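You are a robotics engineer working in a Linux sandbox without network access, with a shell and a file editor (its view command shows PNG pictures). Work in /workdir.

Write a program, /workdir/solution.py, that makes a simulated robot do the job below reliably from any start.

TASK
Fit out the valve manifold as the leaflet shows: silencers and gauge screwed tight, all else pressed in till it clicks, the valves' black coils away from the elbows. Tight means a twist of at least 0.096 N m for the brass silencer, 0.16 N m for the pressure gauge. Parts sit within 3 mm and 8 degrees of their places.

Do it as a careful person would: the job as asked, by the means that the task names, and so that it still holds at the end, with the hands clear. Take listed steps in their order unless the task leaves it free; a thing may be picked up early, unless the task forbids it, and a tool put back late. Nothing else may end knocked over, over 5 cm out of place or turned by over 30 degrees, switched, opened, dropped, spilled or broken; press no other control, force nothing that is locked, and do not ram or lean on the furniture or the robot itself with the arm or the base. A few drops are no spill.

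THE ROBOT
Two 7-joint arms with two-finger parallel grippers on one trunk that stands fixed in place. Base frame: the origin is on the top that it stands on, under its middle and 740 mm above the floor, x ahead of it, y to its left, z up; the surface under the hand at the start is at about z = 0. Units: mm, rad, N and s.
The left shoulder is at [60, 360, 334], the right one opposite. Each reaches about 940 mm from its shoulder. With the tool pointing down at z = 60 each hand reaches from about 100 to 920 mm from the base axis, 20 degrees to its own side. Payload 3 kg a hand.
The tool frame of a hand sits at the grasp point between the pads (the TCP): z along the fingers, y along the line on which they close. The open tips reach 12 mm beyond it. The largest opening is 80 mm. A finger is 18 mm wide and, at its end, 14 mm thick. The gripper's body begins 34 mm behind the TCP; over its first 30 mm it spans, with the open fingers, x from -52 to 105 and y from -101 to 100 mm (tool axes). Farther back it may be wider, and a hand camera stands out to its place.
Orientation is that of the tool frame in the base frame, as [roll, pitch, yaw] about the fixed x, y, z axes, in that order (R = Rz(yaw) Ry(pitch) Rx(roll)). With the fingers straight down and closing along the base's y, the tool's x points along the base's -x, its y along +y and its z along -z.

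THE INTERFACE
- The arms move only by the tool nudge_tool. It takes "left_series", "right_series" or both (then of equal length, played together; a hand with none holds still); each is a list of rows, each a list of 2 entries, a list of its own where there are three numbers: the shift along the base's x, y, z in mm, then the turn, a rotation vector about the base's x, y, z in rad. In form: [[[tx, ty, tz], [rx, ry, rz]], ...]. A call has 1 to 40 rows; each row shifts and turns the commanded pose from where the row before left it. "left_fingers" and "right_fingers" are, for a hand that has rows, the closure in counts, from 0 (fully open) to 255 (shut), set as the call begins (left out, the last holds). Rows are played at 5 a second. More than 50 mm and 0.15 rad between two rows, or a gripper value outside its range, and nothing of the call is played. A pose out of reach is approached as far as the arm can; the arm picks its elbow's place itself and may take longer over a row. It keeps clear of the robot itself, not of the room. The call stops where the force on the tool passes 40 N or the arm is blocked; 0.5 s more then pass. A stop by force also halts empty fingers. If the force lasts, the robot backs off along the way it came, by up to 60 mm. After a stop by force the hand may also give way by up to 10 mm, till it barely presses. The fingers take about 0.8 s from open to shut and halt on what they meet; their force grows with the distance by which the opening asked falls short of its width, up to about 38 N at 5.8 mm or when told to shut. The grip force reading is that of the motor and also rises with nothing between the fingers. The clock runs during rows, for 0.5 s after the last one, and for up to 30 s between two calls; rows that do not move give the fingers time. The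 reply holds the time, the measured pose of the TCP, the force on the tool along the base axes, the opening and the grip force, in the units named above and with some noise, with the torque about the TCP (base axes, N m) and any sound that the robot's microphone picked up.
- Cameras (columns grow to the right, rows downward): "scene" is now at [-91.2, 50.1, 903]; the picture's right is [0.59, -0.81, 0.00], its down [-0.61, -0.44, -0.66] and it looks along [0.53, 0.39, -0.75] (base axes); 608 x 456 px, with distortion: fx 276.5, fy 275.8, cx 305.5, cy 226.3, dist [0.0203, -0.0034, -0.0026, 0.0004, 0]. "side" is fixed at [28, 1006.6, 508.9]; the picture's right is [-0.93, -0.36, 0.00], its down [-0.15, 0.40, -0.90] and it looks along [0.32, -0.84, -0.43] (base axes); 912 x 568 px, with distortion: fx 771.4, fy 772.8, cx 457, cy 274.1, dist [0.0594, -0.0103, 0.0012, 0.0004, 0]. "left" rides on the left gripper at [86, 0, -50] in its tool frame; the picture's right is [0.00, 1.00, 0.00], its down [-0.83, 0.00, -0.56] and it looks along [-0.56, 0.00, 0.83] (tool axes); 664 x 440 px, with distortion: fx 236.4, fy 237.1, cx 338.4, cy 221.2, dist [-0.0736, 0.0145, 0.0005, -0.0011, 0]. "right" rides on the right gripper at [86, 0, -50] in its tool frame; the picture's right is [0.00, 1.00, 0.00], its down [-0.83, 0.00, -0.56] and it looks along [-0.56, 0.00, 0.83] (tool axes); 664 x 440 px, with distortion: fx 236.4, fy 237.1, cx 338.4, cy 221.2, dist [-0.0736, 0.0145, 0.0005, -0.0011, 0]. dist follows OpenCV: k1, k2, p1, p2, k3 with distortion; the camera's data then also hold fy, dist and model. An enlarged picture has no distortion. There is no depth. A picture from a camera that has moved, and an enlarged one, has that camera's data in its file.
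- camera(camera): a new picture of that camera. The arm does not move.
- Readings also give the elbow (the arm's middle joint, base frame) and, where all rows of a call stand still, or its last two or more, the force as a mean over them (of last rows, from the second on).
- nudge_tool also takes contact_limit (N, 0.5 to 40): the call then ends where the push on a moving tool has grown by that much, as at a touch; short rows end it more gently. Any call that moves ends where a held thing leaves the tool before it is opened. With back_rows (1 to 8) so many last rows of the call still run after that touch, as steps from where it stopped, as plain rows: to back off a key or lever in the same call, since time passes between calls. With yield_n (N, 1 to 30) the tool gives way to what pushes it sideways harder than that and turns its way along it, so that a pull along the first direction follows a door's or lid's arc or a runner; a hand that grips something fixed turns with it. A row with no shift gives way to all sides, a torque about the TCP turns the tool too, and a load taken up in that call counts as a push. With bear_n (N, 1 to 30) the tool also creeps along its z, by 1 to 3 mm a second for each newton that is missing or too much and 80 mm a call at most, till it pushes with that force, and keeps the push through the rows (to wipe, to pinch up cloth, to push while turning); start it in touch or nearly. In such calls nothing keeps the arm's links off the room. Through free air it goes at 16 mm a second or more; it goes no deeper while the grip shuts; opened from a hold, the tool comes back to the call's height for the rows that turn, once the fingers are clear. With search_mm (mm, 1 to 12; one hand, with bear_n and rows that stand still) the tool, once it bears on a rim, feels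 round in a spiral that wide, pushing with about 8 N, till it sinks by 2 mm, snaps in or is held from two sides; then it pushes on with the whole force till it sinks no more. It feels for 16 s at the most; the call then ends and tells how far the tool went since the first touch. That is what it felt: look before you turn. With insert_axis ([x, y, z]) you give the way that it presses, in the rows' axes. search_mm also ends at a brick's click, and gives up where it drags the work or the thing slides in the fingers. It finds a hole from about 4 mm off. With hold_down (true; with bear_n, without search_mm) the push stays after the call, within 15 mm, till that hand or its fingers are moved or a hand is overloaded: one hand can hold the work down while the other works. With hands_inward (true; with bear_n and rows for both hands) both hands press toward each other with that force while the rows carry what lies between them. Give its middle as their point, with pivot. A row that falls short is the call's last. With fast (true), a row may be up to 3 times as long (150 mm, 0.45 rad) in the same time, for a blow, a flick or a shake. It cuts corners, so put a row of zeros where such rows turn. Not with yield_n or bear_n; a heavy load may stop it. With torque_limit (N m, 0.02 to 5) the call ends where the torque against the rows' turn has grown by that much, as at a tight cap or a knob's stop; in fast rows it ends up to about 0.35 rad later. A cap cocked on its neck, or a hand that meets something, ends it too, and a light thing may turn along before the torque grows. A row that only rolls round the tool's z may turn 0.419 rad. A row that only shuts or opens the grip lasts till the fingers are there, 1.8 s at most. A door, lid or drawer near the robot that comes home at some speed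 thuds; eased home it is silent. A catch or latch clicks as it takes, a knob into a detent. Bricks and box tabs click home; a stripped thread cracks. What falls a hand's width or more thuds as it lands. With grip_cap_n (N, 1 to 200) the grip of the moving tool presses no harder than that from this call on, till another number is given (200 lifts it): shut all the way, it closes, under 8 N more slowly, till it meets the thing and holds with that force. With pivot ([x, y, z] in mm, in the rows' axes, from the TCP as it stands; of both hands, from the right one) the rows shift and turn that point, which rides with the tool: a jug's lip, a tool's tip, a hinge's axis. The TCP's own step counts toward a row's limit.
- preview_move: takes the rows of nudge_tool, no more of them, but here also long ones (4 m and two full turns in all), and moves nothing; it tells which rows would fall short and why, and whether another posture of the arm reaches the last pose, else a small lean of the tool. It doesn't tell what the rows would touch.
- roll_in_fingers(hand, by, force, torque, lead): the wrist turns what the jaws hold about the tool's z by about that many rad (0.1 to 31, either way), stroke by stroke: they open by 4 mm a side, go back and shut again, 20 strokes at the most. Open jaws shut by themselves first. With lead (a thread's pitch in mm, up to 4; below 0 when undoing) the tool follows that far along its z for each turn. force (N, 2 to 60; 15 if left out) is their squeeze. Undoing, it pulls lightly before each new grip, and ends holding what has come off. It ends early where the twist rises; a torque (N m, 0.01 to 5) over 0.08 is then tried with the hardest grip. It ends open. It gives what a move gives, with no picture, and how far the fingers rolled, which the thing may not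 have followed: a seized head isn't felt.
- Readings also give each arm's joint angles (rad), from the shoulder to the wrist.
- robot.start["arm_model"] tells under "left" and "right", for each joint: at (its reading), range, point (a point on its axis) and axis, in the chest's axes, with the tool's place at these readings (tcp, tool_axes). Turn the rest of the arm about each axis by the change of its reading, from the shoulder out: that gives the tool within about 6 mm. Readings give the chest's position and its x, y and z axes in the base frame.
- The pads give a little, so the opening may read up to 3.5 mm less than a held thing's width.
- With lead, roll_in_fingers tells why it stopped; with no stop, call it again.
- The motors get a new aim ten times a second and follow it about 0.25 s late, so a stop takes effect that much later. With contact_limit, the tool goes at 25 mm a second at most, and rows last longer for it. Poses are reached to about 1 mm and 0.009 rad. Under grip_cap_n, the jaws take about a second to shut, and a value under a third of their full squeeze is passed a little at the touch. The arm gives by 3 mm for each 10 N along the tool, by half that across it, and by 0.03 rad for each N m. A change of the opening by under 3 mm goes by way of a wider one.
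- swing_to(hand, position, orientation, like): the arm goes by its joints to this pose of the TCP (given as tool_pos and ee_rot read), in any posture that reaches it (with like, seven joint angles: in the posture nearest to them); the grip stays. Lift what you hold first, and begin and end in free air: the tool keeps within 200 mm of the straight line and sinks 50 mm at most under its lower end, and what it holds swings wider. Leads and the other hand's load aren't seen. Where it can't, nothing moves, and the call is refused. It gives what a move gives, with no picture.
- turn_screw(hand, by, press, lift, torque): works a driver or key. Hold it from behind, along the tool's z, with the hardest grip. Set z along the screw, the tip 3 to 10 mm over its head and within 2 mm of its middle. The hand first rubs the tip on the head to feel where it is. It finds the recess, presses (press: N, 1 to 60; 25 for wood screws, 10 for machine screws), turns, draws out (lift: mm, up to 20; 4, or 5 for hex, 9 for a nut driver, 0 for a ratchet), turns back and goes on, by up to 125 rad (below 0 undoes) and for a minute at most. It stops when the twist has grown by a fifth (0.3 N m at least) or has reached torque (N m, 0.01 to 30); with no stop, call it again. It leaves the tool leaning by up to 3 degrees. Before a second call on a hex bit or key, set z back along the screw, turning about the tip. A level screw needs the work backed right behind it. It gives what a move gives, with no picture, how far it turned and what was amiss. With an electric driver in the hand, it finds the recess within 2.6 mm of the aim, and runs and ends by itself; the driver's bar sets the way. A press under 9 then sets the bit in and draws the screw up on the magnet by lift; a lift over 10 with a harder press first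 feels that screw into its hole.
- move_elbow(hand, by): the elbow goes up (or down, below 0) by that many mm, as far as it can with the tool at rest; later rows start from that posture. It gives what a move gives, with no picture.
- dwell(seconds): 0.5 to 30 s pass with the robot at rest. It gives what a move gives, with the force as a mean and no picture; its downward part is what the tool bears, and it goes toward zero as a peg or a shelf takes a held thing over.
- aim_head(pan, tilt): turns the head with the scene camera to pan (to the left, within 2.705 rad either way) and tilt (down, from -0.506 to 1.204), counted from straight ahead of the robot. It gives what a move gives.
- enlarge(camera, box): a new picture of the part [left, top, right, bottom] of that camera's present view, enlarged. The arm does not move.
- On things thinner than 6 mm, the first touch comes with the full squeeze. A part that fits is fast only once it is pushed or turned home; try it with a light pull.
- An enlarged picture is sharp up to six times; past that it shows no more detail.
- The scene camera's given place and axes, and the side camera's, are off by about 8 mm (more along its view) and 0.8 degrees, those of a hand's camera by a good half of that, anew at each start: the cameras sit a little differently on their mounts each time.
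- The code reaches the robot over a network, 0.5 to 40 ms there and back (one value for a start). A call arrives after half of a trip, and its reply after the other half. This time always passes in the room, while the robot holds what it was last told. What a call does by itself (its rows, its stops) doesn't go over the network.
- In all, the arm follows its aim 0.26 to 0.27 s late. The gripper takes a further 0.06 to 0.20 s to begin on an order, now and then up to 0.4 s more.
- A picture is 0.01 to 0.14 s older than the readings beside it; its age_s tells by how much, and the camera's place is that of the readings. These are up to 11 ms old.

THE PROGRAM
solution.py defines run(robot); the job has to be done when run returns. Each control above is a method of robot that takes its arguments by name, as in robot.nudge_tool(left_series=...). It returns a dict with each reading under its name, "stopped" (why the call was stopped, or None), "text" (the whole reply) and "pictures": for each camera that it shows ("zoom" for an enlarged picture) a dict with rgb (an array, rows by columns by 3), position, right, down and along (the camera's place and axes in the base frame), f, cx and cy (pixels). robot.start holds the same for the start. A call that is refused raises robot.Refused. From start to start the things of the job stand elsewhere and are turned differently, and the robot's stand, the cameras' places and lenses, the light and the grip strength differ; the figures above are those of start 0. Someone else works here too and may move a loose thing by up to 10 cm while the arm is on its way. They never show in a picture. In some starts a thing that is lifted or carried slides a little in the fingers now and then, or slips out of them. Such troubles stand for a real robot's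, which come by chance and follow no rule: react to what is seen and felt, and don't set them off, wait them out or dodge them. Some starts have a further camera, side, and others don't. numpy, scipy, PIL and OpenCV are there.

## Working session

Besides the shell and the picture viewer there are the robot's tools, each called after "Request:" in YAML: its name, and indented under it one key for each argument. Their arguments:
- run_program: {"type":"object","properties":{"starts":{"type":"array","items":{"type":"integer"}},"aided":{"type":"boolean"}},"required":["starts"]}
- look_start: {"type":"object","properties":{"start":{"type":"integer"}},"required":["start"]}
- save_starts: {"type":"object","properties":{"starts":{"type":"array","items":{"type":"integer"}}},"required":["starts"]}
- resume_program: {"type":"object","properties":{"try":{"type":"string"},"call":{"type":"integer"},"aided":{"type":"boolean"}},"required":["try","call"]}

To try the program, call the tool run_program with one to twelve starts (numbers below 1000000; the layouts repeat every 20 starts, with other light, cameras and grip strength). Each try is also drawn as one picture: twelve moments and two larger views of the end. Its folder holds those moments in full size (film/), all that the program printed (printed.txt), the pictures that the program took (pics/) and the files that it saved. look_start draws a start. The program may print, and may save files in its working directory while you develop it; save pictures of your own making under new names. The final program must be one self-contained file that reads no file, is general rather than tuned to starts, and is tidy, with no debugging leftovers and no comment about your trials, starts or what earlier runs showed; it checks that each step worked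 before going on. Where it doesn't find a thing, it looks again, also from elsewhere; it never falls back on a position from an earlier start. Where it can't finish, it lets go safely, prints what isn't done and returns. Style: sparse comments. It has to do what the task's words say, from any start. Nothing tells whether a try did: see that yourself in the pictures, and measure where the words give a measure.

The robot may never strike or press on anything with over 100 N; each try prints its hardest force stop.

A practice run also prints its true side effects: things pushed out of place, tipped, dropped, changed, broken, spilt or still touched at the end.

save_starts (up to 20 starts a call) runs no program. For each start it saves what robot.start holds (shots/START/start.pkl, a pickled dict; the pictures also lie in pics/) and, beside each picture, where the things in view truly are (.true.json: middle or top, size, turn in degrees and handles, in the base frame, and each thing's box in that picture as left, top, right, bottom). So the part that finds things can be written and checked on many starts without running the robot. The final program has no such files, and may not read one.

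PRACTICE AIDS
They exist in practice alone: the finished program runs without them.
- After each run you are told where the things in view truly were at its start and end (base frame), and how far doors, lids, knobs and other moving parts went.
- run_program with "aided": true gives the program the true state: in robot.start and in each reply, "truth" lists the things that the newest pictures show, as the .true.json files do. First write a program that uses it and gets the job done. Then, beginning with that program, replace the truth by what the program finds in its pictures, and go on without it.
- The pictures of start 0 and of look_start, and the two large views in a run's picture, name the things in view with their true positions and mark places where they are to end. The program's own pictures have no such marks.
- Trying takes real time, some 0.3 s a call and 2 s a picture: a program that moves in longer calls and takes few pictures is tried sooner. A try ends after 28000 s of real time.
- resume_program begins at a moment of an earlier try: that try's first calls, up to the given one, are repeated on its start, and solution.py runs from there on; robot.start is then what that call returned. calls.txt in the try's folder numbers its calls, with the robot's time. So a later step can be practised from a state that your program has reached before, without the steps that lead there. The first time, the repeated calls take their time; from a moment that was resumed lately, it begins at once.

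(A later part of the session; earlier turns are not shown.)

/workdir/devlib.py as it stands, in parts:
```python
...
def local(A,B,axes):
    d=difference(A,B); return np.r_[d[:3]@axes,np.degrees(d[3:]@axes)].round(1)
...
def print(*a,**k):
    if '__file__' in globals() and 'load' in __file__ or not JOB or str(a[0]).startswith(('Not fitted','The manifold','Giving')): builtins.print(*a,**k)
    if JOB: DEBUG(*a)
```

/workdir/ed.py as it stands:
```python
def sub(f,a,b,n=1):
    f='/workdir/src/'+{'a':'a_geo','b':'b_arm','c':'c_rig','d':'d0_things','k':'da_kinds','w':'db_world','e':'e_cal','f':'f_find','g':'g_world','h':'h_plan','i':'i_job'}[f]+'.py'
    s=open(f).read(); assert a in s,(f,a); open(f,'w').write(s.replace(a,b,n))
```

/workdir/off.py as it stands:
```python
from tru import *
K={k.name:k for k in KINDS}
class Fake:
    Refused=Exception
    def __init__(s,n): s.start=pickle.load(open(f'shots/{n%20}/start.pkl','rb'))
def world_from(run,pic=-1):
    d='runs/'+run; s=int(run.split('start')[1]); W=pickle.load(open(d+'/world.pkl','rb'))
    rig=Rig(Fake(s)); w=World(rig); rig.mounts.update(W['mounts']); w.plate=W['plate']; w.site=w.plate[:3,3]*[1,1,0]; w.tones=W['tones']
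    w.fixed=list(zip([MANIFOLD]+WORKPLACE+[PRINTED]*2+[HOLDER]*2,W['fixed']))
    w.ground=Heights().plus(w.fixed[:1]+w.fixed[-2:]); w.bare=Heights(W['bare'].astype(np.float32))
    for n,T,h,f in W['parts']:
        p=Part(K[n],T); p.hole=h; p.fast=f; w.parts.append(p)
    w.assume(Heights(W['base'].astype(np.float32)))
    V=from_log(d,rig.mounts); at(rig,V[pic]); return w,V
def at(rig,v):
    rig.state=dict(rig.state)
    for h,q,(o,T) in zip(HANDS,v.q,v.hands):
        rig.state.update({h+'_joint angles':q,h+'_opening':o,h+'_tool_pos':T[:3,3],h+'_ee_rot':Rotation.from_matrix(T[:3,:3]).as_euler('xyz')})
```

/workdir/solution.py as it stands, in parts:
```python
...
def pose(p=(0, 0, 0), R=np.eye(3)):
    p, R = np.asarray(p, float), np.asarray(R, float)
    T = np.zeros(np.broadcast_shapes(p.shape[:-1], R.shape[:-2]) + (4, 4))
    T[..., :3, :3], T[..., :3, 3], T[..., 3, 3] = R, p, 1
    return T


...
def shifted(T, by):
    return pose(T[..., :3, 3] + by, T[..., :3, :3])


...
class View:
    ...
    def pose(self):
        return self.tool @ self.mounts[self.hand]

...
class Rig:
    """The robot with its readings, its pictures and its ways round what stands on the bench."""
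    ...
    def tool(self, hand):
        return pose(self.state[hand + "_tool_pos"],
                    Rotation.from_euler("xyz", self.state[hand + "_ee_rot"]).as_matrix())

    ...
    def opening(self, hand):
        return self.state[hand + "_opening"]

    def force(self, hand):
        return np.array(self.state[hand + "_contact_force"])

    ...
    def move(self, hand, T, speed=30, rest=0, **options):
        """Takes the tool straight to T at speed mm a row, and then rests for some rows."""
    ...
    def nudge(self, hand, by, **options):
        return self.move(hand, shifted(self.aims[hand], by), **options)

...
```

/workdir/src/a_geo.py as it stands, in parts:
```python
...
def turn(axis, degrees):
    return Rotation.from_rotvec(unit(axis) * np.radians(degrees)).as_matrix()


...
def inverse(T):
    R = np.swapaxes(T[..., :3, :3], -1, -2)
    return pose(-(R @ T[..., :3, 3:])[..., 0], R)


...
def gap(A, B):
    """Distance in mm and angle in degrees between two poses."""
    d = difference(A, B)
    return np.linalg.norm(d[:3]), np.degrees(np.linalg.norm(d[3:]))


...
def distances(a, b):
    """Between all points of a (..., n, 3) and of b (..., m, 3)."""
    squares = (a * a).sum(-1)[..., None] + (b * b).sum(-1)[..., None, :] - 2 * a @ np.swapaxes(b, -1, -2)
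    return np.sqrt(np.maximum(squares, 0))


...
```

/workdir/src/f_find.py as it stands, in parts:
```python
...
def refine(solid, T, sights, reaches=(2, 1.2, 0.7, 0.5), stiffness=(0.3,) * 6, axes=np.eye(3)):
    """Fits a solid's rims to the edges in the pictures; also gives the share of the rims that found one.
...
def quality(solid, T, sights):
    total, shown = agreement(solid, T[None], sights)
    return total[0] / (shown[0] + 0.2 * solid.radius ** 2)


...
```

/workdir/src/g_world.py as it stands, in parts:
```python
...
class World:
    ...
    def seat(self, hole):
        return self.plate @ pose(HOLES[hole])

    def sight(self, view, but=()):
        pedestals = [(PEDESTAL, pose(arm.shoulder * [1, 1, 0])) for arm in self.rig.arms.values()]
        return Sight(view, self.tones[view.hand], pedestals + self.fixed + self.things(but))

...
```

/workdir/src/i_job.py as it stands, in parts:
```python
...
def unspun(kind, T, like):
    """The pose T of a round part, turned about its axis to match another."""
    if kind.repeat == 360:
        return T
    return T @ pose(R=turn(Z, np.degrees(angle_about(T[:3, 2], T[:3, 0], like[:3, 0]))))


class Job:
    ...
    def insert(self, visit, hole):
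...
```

```bash
cd /workdir && python3 - <<'E'
from ed import sub
sub('c','''(distances(balls, others) - radii[:, None] - other_radii).min((1, 2)) - 22,''','''(distances(balls, others) - radii[:, None] - other_radii).min((1, 2)) - (12 if alone else 22),''')
sub('c','''        local = inverse(other_tool)
''','''        local, alone = inverse(other_tool), at_work and not hands_meet
''')
E
for r in 024_start11 024_start2; do grep -v "hints\| times; \|allow a turn.*}$\|swing dev" runs/$r/debug.txt | grep -n "insert\|lowered\|searched\|pressed\|fasten\|judged\|heard" | sed 's/; the commanded pose [^'"'"']*//; s/the force on the tool changed by as much as was asked/LIMIT/' | cut -c1-150 | cut -d' ' -f3- | head -64 | tail -52; echo; done
```

```text
[c220] insert right 0.50 65.00 0.25 [14.9  -1.81 21.28]
[c226]  lowered 4.41 [ 0.2  1.6 -0.8]
      call 227 nudge_tool right [314.5, 312.3, 46.9] [-2.3, -4.0, 13.6] [-0.02, 0.09, 0.14] 55.70 {'heard': 'snap'}
[c227]  pressed [-2.3 -4.  13.6] -0.41 True
[c231]  judged blue valve [314.  313.2  40.6] t0.0 y1 ERR[ 0.   0.2 -0.4] t0 y0 1.59 -0.44 0.77 True
[c280] insert right 0.08 65.00 0.36 [14.89 -0.96 28.13]
[c286]  lowered 2.32 [-0.2  2.6 -0.6]
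[c287]  searched 8.32 [-1.2  1.1  1.4] [ 0.1  2.4  3.7 -1.5 -0.1  0.4]
[c288]  pressed [-0.2 -0.5  1.4] 3.38 False
[c292]  judged orange valve [314.  277.   46.3] t0.0 y0 ERR[-0.  -1.   1.3] t3 y0 1.30 5.32 0.26 False
[c296]  judged orange valve [314.  277.6  45.4] t0.0 y2 ERR[-0.  -0.4  0.4] t3 y0 1.15 4.37 2.18 False
[c296] fasten orange valve [314.  277.6  45.4] t0.0 y2 ERR[-0.  -0.4  0.4] t3 y0 right 0.10
[c300]  pressed [-0.5 -0.5  1.5] 3.90 False
[c303]  judged orange valve [314.  277.6  44.3] t0.0 y2 ERR[-0.   0.6  0.3] t1 y0 1.04 3.29 2.44 False
[c307]  judged orange valve [314.  277.4  44.2] t0.0 y1 ERR[-0.   0.4  0.2] t1 y0 1.64 3.24 1.46 False
[c307] fasten orange valve [314.  277.4  44.2] t0.0 y1 ERR[-0.   0.4  0.2] t1 y0 right 2.10
[c311]  pressed [-0.9 -0.3  2.3] 2.60 False
[c314]  judged orange valve [314.  277.5  42.8] t0.0 y2 ERR[-0.   0.5 -0.2] t2 y0 1.13 1.82 1.87 True
[c318]  judged orange valve [314.  277.4  44. ] t0.0 y1 ERR[-0.   0.4  1. ] t2 y0 1.47 2.99 1.47 True
[c318] fasten orange valve [314.  277.4  44. ] t0.0 y1 ERR[-0.   0.4  1. ] t2 y0 left 2.33
      call 325 nudge_tool left [305.0, 277.1, 72.3] [0.6, 0.4, 1.1] [-0.01, -0.01, -0.02] 0.00 {'stopped': "stopped in row 14 (left hand)
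[c325]  pressed [0.6 0.4 1.1] 0.30 True
[c328]  judged orange valve [314.  277.1  40.7] t0.0 y0 ERR[ 0.   0.1 -0.3] t0 y0 1.52 -0.33 0.34 True
[c340] insert right 0.14 65.00 3.10 [15.12 -0.83 14.82]
[c346]  lowered 1.95 [-0.6 -1.3  0.9]
[c347]  searched 7.25 [-1.5  0.6  0.5] [ 0.3  0.2  4.7 -0.1  0.2 -0.2]
      call 348 nudge_tool right [314.3, 240.5, 40.5] [-0.6, 0.5, 0.7] [-0.04, -0.06, -0.07] 55.40 {'stopped': "stopped in row 14 (right 
[c348]  pressed [-0.6  0.5  0.7] -0.25 True
[c352]  judged blanking module [314.  240.9  29.2] t0.0 y-0 ERR[-0.  -0.1  0.2] t1 y0 1.06 0.17 0.18 True
[c362] insert right 0.02 65.00 0.40 [15.09 -0.73 28.73]
[c368]  lowered 4.05 [-1.1  3.6 -1.1]
      call 369 nudge_tool right [314.5, 205.4, 54.4] [0.3, 0.1, 1.0] [0.05, -0.07, -0.01] 55.70 {'stopped': "stopped in row 18 (right ha
[c369]  pressed [0.3 0.1 1. ] -0.45 True
[c373]  judged green valve [313.9 205.1  41.8] t0.0 y1 ERR[-0.1  0.1  0.8] t0 y0 1.61 0.84 0.61 True
[c383] insert right 1.44 18.50 0.67 [-0.61 -0.04 25.7 ]
[c389]  lowered 2.22 [ 0.3 -0.3  0.1]
[c390]  searched 11.72 [-1.  -2.2  0.9] [ 1.   2.   2.3 -1.3  0.2 -0.1]
      call 391 nudge_tool right [266.7, 315.0, 51.4] [-3.3, -11.4, 19.5] [-0.32, 0.05, 0.03] 12.90 {'heard': 'snap'}
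[c391]  pressed [ -3.3 -11.4  19.5] -0.52 True
[c395]  judged elbow [263.  313.1  31.2] t0.0 y-2 ERR[0.  0.1 0.2] t2 y2 1.29 0.18 1.73 True
[c406] insert right 0.83 18.50 0.21 [ 0.99 -0.01 19.49]
[c414]  lowered 5.01 [ 0.1  0.4 -1.2]
      call 415 nudge_tool right [267.2, 276.9, 45.7] [-2.4, -10.1, 18.1] [-0.29, 0.04, -0.02] 12.50 {'heard': 'snap'}
[c415]  pressed [ -2.4 -10.1  18.1] 0.19 True
[c419]  judged elbow [263.  276.9  30.5] t0.0 y2 ERR[ 0.  -0.1 -0.5] t1 y0 1.34 -0.54 2.07 True
[c455] insert right 0.03 23.00 0.50 [ 0.84 -0.05 13.92]
[c462]  lowered 2.68 [-0.1 -1.   0.4]
[c463]  searched 10.28 [-0.7 -1.1  0.3] [-0.9 -0.3  3.7  0.8 -0.4 -0.1]
      call 464 nudge_tool right [266.6, 204.6, 39.7] [0.3, -0.7, 1.3] [-0.02, -0.01, 0.01] 13.40 {'stopped': "stopped in row 13 (right h
[c464]  pressed [ 0.3 -0.7  1.3] -0.38 True
[c468]  judged elbow [262.9 204.9  31.3] t0.0 y1 ERR[-0.1 -0.1  0.3] t0 y0 1.41 0.25 0.96 True
[c531] insert right 2.12 20.50 14.58 [ 1.49  0.29 23.96]

[c246]  lowered 3.71 [-0.8  0.2 -0.5]
[c247]  searched 3.71 [1.3 1.2 1.2] [ 0.  -0.2  5.3 -0.1  0.1 -0.6]
[c252]  judged gauge [249.9  47.   38.6] t0.0 y20 ERR[-0.1  0.  -0.4] t0 y24 1.11 0.05 0.03 True
[c279] insert right 1.80 22.50 30.50 [36.79 -0.14 29.45]
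[c286]  lowered 1.41 [-1.9 -0.6 -0.7]
[c287]  searched 7.41 [-0.5  1.   0.3] [-0.  -0.1  4.6  0.1  1.1 -0.3]
[c288]  pressed [ 1.3  0.3 -0.7] 0.19 False
[c292]  judged blue valve [263.9 213.2  41. ] t0.0 y0 ERR[-2.1  0.2 -3. ] t5 y0 1.11 0.03 0.35 False
[c292] fasten blue valve [263.9 213.2  41. ] t0.0 y0 ERR[-2.1  0.2 -3. ] t5 y0 right 0.01
      call 297 nudge_tool right [252.0, 212.9, 72.6] [-1.5, -1.0, 1.5] [-0.01, 0.01, -0.02] 0.00 {'stopped': "stopped in row 18 (right ha
[c297]  pressed [-1.5 -1.   1.5] 0.60 True
[c300]  judged blue valve [263.9 213.1  41.2] t0.0 y0 ERR[-0.1  0.1  0.2] t1 y0 1.52 0.20 0.25 True
[c310] insert right 0.02 65.00 0.27 [15.08 -0.03 28.38]
[c316]  lowered 4.64 [ 0.3  1.2 -1. ]
      call 317 nudge_tool right [264.2, 178.0, 53.9] [-2.3, -5.1, 16.2] [-0.11, 0.1, 0.1] 56.00 {'heard': 'snap'}
[c317]  pressed [-2.3 -5.1 16.2] -0.64 True
[c321]  judged orange valve [263.9 177.1  41.6] t0.0 y0 ERR[-0.1  0.1  0.6] t1 y0 1.40 0.61 0.10 True
[c349] insert right 0.22 65.00 0.47 [14.98 -0.27 15.08]
[c354] insert right 0.24 65.00 0.83 [15.16 -0.51 19.46]
[c361]  lowered 2.41 [-0.1 -0.8  0.6]
[c362]  searched 8.51 [ 1.  -0.3  1.2] [-0.5 -0.2  3.5 -0.5 -0.3  0.3]
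      call 363 nudge_tool right [264.2, 140.8, 45.1] [-0.4, -0.9, 1.5] [0.07, 0.2, 0.11] 55.10 {'stopped': "stopped in row 13 (right han
[c363]  pressed [-0.4 -0.9  1.5] -0.41 True
[c367]  judged blanking module [263.9 141.1  28.3] t0.0 y0 ERR[-0.1  0.1 -0.7] t1 y0 0.99 -0.75 0.04 True
[c377] insert right 0.01 27.00 0.24 [14.32 -0.02 30.79]
[c383]  lowered 3.19 [ 0.4 -0.8 -1.1]
[c384]  searched 9.59 [0.3 0.  1.1] [ 2.  -1.4  2.4  1.1 -0.5 -1.3]
      call 385 nudge_tool right [264.1, 104.8, 56.1] [-1.0, -0.3, 1.4] [-0.02, -0.17, 0.12] 18.10 {'stopped': "stopped in row 12 (right 
[c385]  pressed [-1.  -0.3  1.4] -0.99 True
[c389]  judged green valve [263.9 104.8  41.6] t0.0 y-1 ERR[-0.1 -0.2  0.6] t1 y0 1.21 0.57 0.85 True
[c398] insert right 0.52 18.50 0.39 [ 0.31  0.03 26.66]
[c405]  lowered 5.12 [-1.5  0.6 -0.3]
      call 406 nudge_tool right [217.3, 213.8, 52.1] [-1.6, -6.9, 19.5] [-0.15, 0.01, 0.0] 13.00 {'heard': 'snap'}
[c406]  pressed [-1.6 -6.9 19.5] -0.22 True
[c410]  judged elbow [212.9 213.1  32.1] t0.0 y-1 ERR[-0.1  0.1  1.1] t2 y0 1.17 1.05 1.45 True
[c420] insert right 0.58 18.50 1.94 [-0.02 -0.01 22.91]
[c428] insert right 0.81 18.50 7.18 [ 2.47 -0.07 24.07]
[c435]  lowered 1.91 [-0.4 -0.4  0.2]
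[c436]  searched 9.41 [0.6 0.9 0.2] [ 0.2 -0.2  4.6  0.2  0.1 -0.1]
      call 437 nudge_tool right [218.6, 177.4, 49.2] [-3.3, -4.2, 18.2] [-0.13, -0.01, -0.01] 12.80 {'heard': 'snap'}
[c437]  pressed [-3.3 -4.2 18.2] -1.01 True
[c441]  judged elbow [212.9 177.2  30.7] t0.0 y-2 ERR[-1.1  0.2 -0.3] t2 y-2 1.40 -0.33 2.08 True
[c492] insert right 0.35 23.00 0.51 [ 0.28 -0.04 20.  ]
[c499] insert right 0.48 23.00 1.18 [ 0.61 -0.49 19.96]
[c506]  lowered 4.87 [-0.7  0.4 -0.2]
      call 507 nudge_tool right [216.4, 104.9, 45.9] [-1.0, -1.4, 0.8] [-0.02, 0.02, 0.0] 13.60 {'stopped': "stopped in row 19 (right ha
[c507]  pressed [-1.  -1.4  0.8] 0.03 True
[c511]  judged elbow [212.9 105.2  30.7] t0.0 y-2 ERR[-0.1  0.2 -0.3] t0 y-2 1.12 -0.32 2.09 True
[c569] insert right 3.65 20.50 14.66 [ 2.79 -0.11 23.19]
[c597] insert right 1.78 20.50 0.26 [ 1.07 -0.28 20.03]
[c603]  lowered 2.58 [-0.4  0.4 -0.3]
[c604]  searched 10.08 [0.3 0.  1.5] [-0.3 -0.2  1.9  0.1 -0.1  0.1]
```

```bash
cd /workdir && ls runs/024_start11 && sed -n 284,289p runs/024_start11/calls.txt | cut -c1-220; cat > x4.py <<'E'
def run(robot):
    rig=Rig(robot); h='right'; T0=rig.tool(h); z0=T0[2,3]+2.32-12   # seated height of the tool
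    T0=pose(np.r_[T0[:2,3],z0],T0[:3,:3]); P=builtins.print
    def st(tag,r):
        P(f"  {tag}",local(T0,rig.tool(h),np.eye(3)),rig.force(h),np.array(r[h+'_wrist_torque']),rig.clicked,f"t{r['time']:.0f}",str(r['stopped'])[:50] if r['stopped'] else '')
    def bear(**k): return rig.nudge(h,np.zeros(3),**k)
    for off in ((0,0),(0,2),(2,3.5)):
      for m in (2,3,4):
        rig.nudge(h,20*Z,speed=4); T=shifted(T0,[*off,0]); rig.move(h,shifted(T,16*Z),rest=2); rig.clicked=False
        P(off,m,rig.opening(h)); st('low',rig.move(h,shifted(T,4*Z),speed=1.5,contact_limit=4))
        try:
          if m==2: st('bear',bear(rest=20,bear_n=22,yield_n=2,insert_axis=[0,0,-1]))
          if m==3: st('search',bear(rest=10,bear_n=22,search_mm=4,insert_axis=[0,0,-1]))
          if m==4:
            st('bear8',bear(rest=12,bear_n=8,yield_n=1)); st('bear',bear(rest=15,bear_n=22,yield_n=3))
        except Refusal as e: P(e)
        st('ease',rig.move(h,rig.tool(h),rest=2))
E
cat src/*.py devlib.py x4.py > solution.py
```

```text
calls.txt
debug.txt
film
film.png
log.pkl
pics
printed.txt
solution.py
world.pkl
284 988.2 s enlarge
285 990.4 s nudge_tool
286 992.5 s nudge_tool
287 999.4 s nudge_tool
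288 1002.0 s nudge_tool
289 1002.9 s nudge_tool
```

Request:
resume_program:
  try: "024_start11"
  call: 286
  aided: true

```text
start 11: the program ran to its end; ended at 1124 s after 48 calls; force stops 0; side effects: air valve orange is still touched; picture: runs/026_start11/film.png
truly, at the start (base frame, mm): blue valve middle [399.0, 538.0, 27.0], turned -54.0 degrees; orange valve middle [288.0, 521.0, 27.0], turned -159.0 degrees; green valve middle [381.0, 366.0, 27.0], turned 9.0 degrees; blanking module middle [455.0, 297.0, 23.0], turned -90.0 degrees; elbow connector middle [382.0, 267.0, 19.0], turned 94.0 degrees; elbow connector middle [382.0, 229.0, 19.0], turned -6.0 degrees; elbow connector middle [460.0, 530.0, 19.0], turned 69.0 degrees; stop plug middle [503.0, -7.0, 17.0], turned 69.0 degrees; brass silencer middle [391.0, 96.0, 23.0], turned -18.0 degrees; brass silencer middle [384.0, 146.0, 23.0], turned -94.0 degrees; pressure gauge middle [372.0, 3.0, 22.0], turned 142.0 degrees; valve holder middle [455.0, 375.0, 10.0], turned -90.0 degrees; leaflet middle [624.0, 250.0, 133.0], turned -90.0 degrees; output flange middle [460.0, -70.0, 7.0], turned -90.0 degrees; third main switch middle [621.0, 642.0, 8.0], turned to 90.0 degrees (shut 0.0, open 90.0); fitting holder middle [455.0, 125.0, 10.0], turned -90.0 degrees
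truly, at the end (base frame, mm): blue valve middle [314.0, 313.0, 45.0], turned -90.0 degrees; orange valve middle [316.0, 282.0, 53.0], turned -90.0 degrees; green valve middle [381.0, 366.0, 27.0], turned 9.0 degrees; blanking module middle [455.0, 297.0, 23.0], turned -90.0 degrees; elbow connector middle [382.0, 267.0, 19.0], turned 94.0 degrees; elbow connector middle [382.0, 229.0, 19.0], turned -6.0 degrees; elbow connector middle [460.0, 530.0, 19.0], turned 69.0 degrees; stop plug middle [503.0, -7.0, 17.0], turned 69.0 degrees; brass silencer middle [274.0, 359.0, 41.0], turned 172.0 degrees; brass silencer middle [326.0, 359.0, 41.0], turned 169.0 degrees; pressure gauge middle [300.0, 147.0, 39.0], turned -101.0 degrees; valve holder middle [455.0, 375.0, 10.0], turned -90.0 degrees; fitting holder middle [455.0, 125.0, 10.0], turned -90.0 degrees; leaflet middle [624.0, 250.0, 133.0], turned -90.0 degrees; ring roller middle [295.0, -65.0, 10.0], turned -90.0 degrees; ring roller middle [240.0, -65.0, 10.0], turned -90.0 degrees
truly, parts that move: third main switch turns from 0 (shut) to 90 (open) degrees: 90 at the start, 90 to 90 on the way, 90 at the end
0.2 12.1  0.2  0.2  0.8] [0.2 0.2 6.7] [-0.05 -0.03  0.04] False t1052 
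  bear [-2.6 -0.1 12.   0.2  0.2  0.8] [ 0.6 -2.6 23.6] [-0.12  0.06  0.01] False t1055 
  ease [-2.6  0.  12.   0.2  0.2  0.8] [ 0.5 -2.7 23. ] [-0.14  0.08  0.  ] False t1056 
(0, 2) 2 55.5
  low [-1.4 -1.3 11.4 -0.5  0.4 -0.1] [ 0.4 -0.3 -0.1] [ 0.04 -0.03  0.02] False t1060 stopped in row 2 (right hand): the force on the to
  bear [ 0.  -1.1 -0.4 -1.3  0.6  0.2] [-1.2 -0.1 20.6] [-0.02 -0.16 -0.02] True t1065 
  ease [ 0.  -1.1 -0.4 -1.3  0.6  0.2] [-0.4 -1.4 20. ] [-0.03 -0.15 -0.06] True t1066 
(0, 2) 3 55.7
  low [ 0.  -2.6  0.2 -1.1  0.4  0.2] [ 0.6 -4.  -0.1] [-0.1   0.    0.05] False t1070 stopped in row 3 (right hand): the force on the to
  search [ 0.2 -3.1  0.2 -0.1  0.6  0.3] [ 0.3 -0.2  0.8] [-0.09  0.   -0.02] False t1076 stopped in row 11 (right hand): it sank and bears 
  ease [ 0.2 -3.1  0.2 -0.1  0.6  0.3] [0.1 0.8 0.9] [-0.08  0.   -0.02] False t1077 
(0, 2) 4 55.8
  low [ 0.8  2.3 11.9  0.3  0.2  0.3] [ 0.4  0.5 -0.1] [0.01 0.01 0.01] False t1081 stopped in row 5 (right hand): the force on the to
  bear8 [ 1.   2.5 11.8  0.1  0.4  0.3] [0.6 0.3 6.4] [0.02 0.05 0.02] False t1084 
  bear [ 0.9  2.4 11.8  0.4  0.4  0.3] [ 0.7 -1.6 20.4] [-0.02  0.09  0.01] False t1088 
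  ease [ 0.9  2.4 11.8  0.4  0.4  0.3] [ 1.  -1.7 20.3] [-0.03  0.11  0.  ] False t1089 
(2, 3.5) 2 55.7
  low [ 1.3  0.1 11.3 -0.9  0.5 -0.2] [ 0.  -0.8 -0.4] [-0.03  0.02  0.01] False t1092 stopped in row 3 (right hand): the force on the to
  bear [ 1.3 -0.3 11.2 -0.1  0.4 -0.2] [-0.2 -1.  22.7] [0.06 0.08 0.  ] False t1097 
  ease [ 1.3 -0.3 11.2 -0.1  0.5 -0.2] [ 1.5 -0.8 22.4] [0.07 0.11 0.  ] False t1098 
(2, 3.5) 3 55.7
  low [ 0.7 -0.4  4.4 -1.7  0.6  0. ] [-1.5 -4.3  0.9] [-0.1   0.04  0.06] False t1102 stopped in row 3 (right hand): the force on the to
  search [-0.6 -2.2  2.4  0.2 -1.2  0.3] [-0.2  0.1 -1.2] [ 0.02 -0.06 -0.13] False t1110 stopped in row 11 (right hand): it sank and bears 
  ease [-0.6 -2.2  2.4  0.1 -1.2  0.3] [ 0.3  0.6 -0.8] [-0.03 -0.04 -0.15] False t1111 
(2, 3.5) 4 55.8
  low [ 1.5  3.6 11.4  0.1 -0.1  0.1] [-0.2 -1.1 -0.7] [-0.01  0.03  0.03] False t1116 stopped in row 6 (right hand): the force on the to
  bear8 [ 1.8  3.8 11.3  0.1  0.4  0.1] [ 0.2 -1.4  9.5] [-0.07  0.09 -0.01] False t1119 
  bear [ 1.8  3.7 11.3  0.4  0.4  0.1] [ 1.1 -3.3 22.4] [-0.14  0.18  0.05] False t1122 
  ease [ 1.8  3.7 11.2  0.4  0.4  0.1] [ 0.5 -2.8 22.4] [-0.1   0.15  0.01] False t1124
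```

```bash
cd /workdir && head -16 runs/026_start11/printed.txt | cut -c1-220; sed -n 284,289p runs/026_start11/calls.txt; grep -a "search\|sank" runs/026_start11/debug.txt | cut -c1-330 | head
```

```text
(0, 0) 2 55.6
  low [ 0.1  0.   9.1  0.1 -0.2  0.1] [-0.4 -0.1  0. ] [ 0.02 -0.04  0.06] False t1017 stopped in row 8 (right hand): the force on the to
  bear [ 0.4 -0.4  0.1  0.5  0.1  0.2] [-4.4 -5.4 24.2] [ 0.11 -0.28  0.  ] True t1021 
  ease [ 0.4 -0.4  0.1  0.5  0.1  0.3] [-3.1 -5.5 24.6] [ 0.09 -0.2   0.05] True t1022 
(0, 0) 3 55.9
  low [ 0.  -1.5  1.4  0.1  0.1  0.2] [ 1.7  5.  -1.2] [ 0.17 -0.02  0.06] False t1026 stopped in row 4 (right hand): the force on the to
  search [ 0.2 -0.7  0.4 -2.5  0.2  0.5] [ 3.3 -1.2  6.6] [-0.07 -0.19 -0.27] False t1044 
  ease [ 0.2 -0.7  0.4 -2.5  0.2  0.5] [ 4.2 -1.9  7.3] [-0.02 -0.17 -0.24] False t1045 
(0, 0) 4 55.9
  low [-2.6 -0.1 12.1 -0.1  0.2  0.8] [ 0.  -0.1  1.2] [-0.03 -0.03 -0.03] False t1048 stopped in row 2 (right hand): the force on the to
  bear8 [-2.6 -0.2 12.1  0.2  0.2  0.8] [0.2 0.2 6.7] [-0.05 -0.03  0.04] False t1052 
  bear [-2.6 -0.1 12.   0.2  0.2  0.8] [ 0.6 -2.6 23.6] [-0.12  0.06  0.01] False t1055 
  ease [-2.6  0.  12.   0.2  0.2  0.8] [ 0.5 -2.7 23. ] [-0.14  0.08  0.  ] False t1056 
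(0, 2) 2 55.5
  low [-1.4 -1.3 11.4 -0.5  0.4 -0.1] [ 0.4 -0.3 -0.1] [ 0.04 -0.03  0.02] False t1060 stopped in row 2 (right hand): the force on the to
  bear [ 0.  -1.1 -0.4 -1.3  0.6  0.2] [-1.2 -0.1 20.6] [-0.02 -0.16 -0.02] True t1065 
284 1007.5 s enlarge
285 1009.7 s nudge_tool
286 1011.8 s nudge_tool
287 1013.4 s nudge_tool
288 1014.5 s nudge_tool
289 1016.6 s nudge_tool
1199 #0       call 25 nudge_tool right [313.9, 274.3, 53.7] [0.3, -0.2, 0.8] [-0.09, 0.0, -0.02] 55.80 {'stopped': 'stopped in row 11 (right hand): it sank and bears again, or is held from two sides; the commanded pose is now the measured one', 'the right tool went since the first touch': '[0.2, -0.7, 0.0]', 'stopped in row 11 (
1263 #0       call 41 nudge_tool right [313.1, 275.2, 55.9] [-0.2, 0.1, -1.2] [0.02, -0.06, -0.13] 55.80 {'stopped': 'stopped in row 11 (right hand): it sank and bears again, or is held from two sides; the commanded pose is now the measured one', 'the right tool went since the first touch': '[-1.4, -1.3, -2.1]', 'stopped in row 
```

```bash
cd /workdir
python3 - <<'E'
from ed import sub
sub('c','''        self.aims[hand] = self.tool(hand) if reply["stopped"] or short or "bear_n" in options else T
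''','''        if reply["stopped"] or short:
            T = self.tool(hand)
        elif "bear_n" in options:
            T = shifted(self.tool(hand), -self.GIVE * self.force(hand))
        self.aims[hand] = T
''')
sub('c','''    SIDE_WALL = -505
''','''    SIDE_WALL = -505
    GIVE = np.array([0.15, 0.15, 0.3])
''')
sub('c','''    def roll(self''','''    def bear(self, hand, force, **options):
        return self.nudge(hand, np.zeros(3), rest=12, bear_n=force, insert_axis=[0, 0, -1], **options)

    def withdraw(self, hand, path):
        """Goes back along a path, from wherever near its end the tool is."""
        self.nudge(hand, (path[1] - path[2])[:3, 3], speed=8)
        self.nudge(hand, (path[0] - path[1])[:3, 3])

    def roll(self''')
E
cat > /tmp/p.py <<'E'
import sys; sys.path.insert(0,'/workdir')
from off import *
for run in ('024_start11','024_start2'):
  w,V=world_from(run)
  rv=[v for v in V if v.tag=='review'][:4]; early=[v for v in V if v.tag=='cal']
  for p in w.parts:
    out=[]
    for name,views in (('rev',rv),('one',rv[1:2]),('empty',early[1:4:2])):
        S=[w.sight(v,[p] if name!='empty' else w.parts) for v in views]; seat=w.seat(p.hole)
        res=[]
        for up in (0,3,6):
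          for yaw in (0,20,-20):
            T,e=refine(p.kind,seat@pose(up*Z,turn(Z,yaw)),S,stiffness=(20,20,.3,10,10,.3)); res.append((e+quality(p.kind,T,S),e,quality(p.kind,T,S),T[2,3]-26,gap(seat,unspun(p.kind,T,seat))[1]))
        out.append(f"{name} {np.array(max(res)[1:])}")
    print(p.kind.name[:8].ljust(8),*out)
E
python3 /tmp/p.py
```

```text
silencer rev [ 0.6   0.71 -0.8   0.01] one [ 0.65  0.67 -0.37  0.  ] empty [0. 0. 6. 0.]
silencer rev [ 0.57  0.69 -0.85  0.01] one [ 0.59  0.67 -0.44  0.  ] empty [0. 0. 6. 0.]
gauge    rev [0.8  0.1  0.01 0.05] one [0. 0. 6. 0.] empty [ 0.22 -0.15  6.38  0.  ]
blue val rev [ 0.65  0.62 -0.73  0.59] one [ 0.62  0.59 -0.57  0.48] empty [ 0.05 -0.56  6.59 20.33]
orange v rev [0.68 0.71 0.38 0.03] one [ 0.73  0.67 -0.39  0.37] empty [ 0.13 -0.8  10.36 21.77]
blanking rev [ 0.76  0.11 -0.29  0.36] one [ 0.88  0.16 -2.45  0.03] empty [ 0.08 -0.12  0.54 20.17]
green va rev [0.74 0.72 0.39 0.02] one [ 0.76  0.45 -1.42  0.06] empty [ 0.11 -0.85  8.31  1.46]
elbow    rev [ 0.67  0.25 -1.05  0.91] one [ 0.51  0.31 -0.61  1.84] empty [ 0.13 -0.01  6.62  0.02]
elbow    rev [ 0.77  0.19 -1.25  0.17] one [ 0.85  0.22 -1.15  0.2 ] empty [ 0.18 -0.04 10.05  0.01]
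elbow    rev [ 0.85  0.48 -0.49  1.07] one [ 0.81  0.52 -0.61  1.71] empty [ 0.27 -0.19 11.18  0.79]
plug     rev [ 0.52  0.72 -0.76  0.01] one [ 0.49  0.59 -2.88  0.  ] empty [ 0.11 -0.76  9.8   0.  ]
silencer rev [0.8  0.79 0.45 0.01] one [0.74 0.74 0.38 0.01] empty [0. 0. 6. 0.]
silencer rev [0.83 0.76 0.54 0.01] one [0.86 0.71 0.57 0.01] empty [0. 0. 6. 0.]
gauge    rev [0.95 0.23 0.53 0.03] one [0. 0. 6. 0.] empty [ 0.23 -0.23  7.05  0.  ]
blue val rev [ 0.65  0.65 -0.24  0.29] one [ 0.65  0.61 -0.34  0.23] empty [ 0.14 -0.63  9.13  1.97]
orange v rev [0.76 0.64 0.5  0.37] one [0.67 0.53 0.16 0.79] empty [ 0.07 -0.82  8.   19.67]
blanking rev [0.84 0.09 0.41 0.27] one [0.83 0.06 0.22 0.31] empty [ 0.12 -0.14 10.77  0.23]
green va rev [ 0.72  0.69 -0.44  0.93] one [ 0.06 -0.03  2.63 20.07] empty [ 0.07 -0.85  8.22  1.57]
elbow    rev [ 0.89  0.45 -0.36  1.31] one [ 0.84  0.46 -0.72  1.18] empty [ 0.23 -0.06 11.74 20.09]
elbow    rev [0.64 0.37 2.18 0.09] one [ 0.56  0.55 -0.05  1.67] empty [ 0.06  0.16  6.68 20.  ]
elbow    rev [0.59 0.32 0.11 3.78] one [ 0.44  0.5  -1.33 18.51] empty [ 0.15 -0.14 11.41 20.03]
plug     rev [ 0.5   0.67 -2.33  0.01] one [ 0.51  0.56 -2.93  0.01] empty [ 0.18 -0.76  8.78  0.  ]
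```

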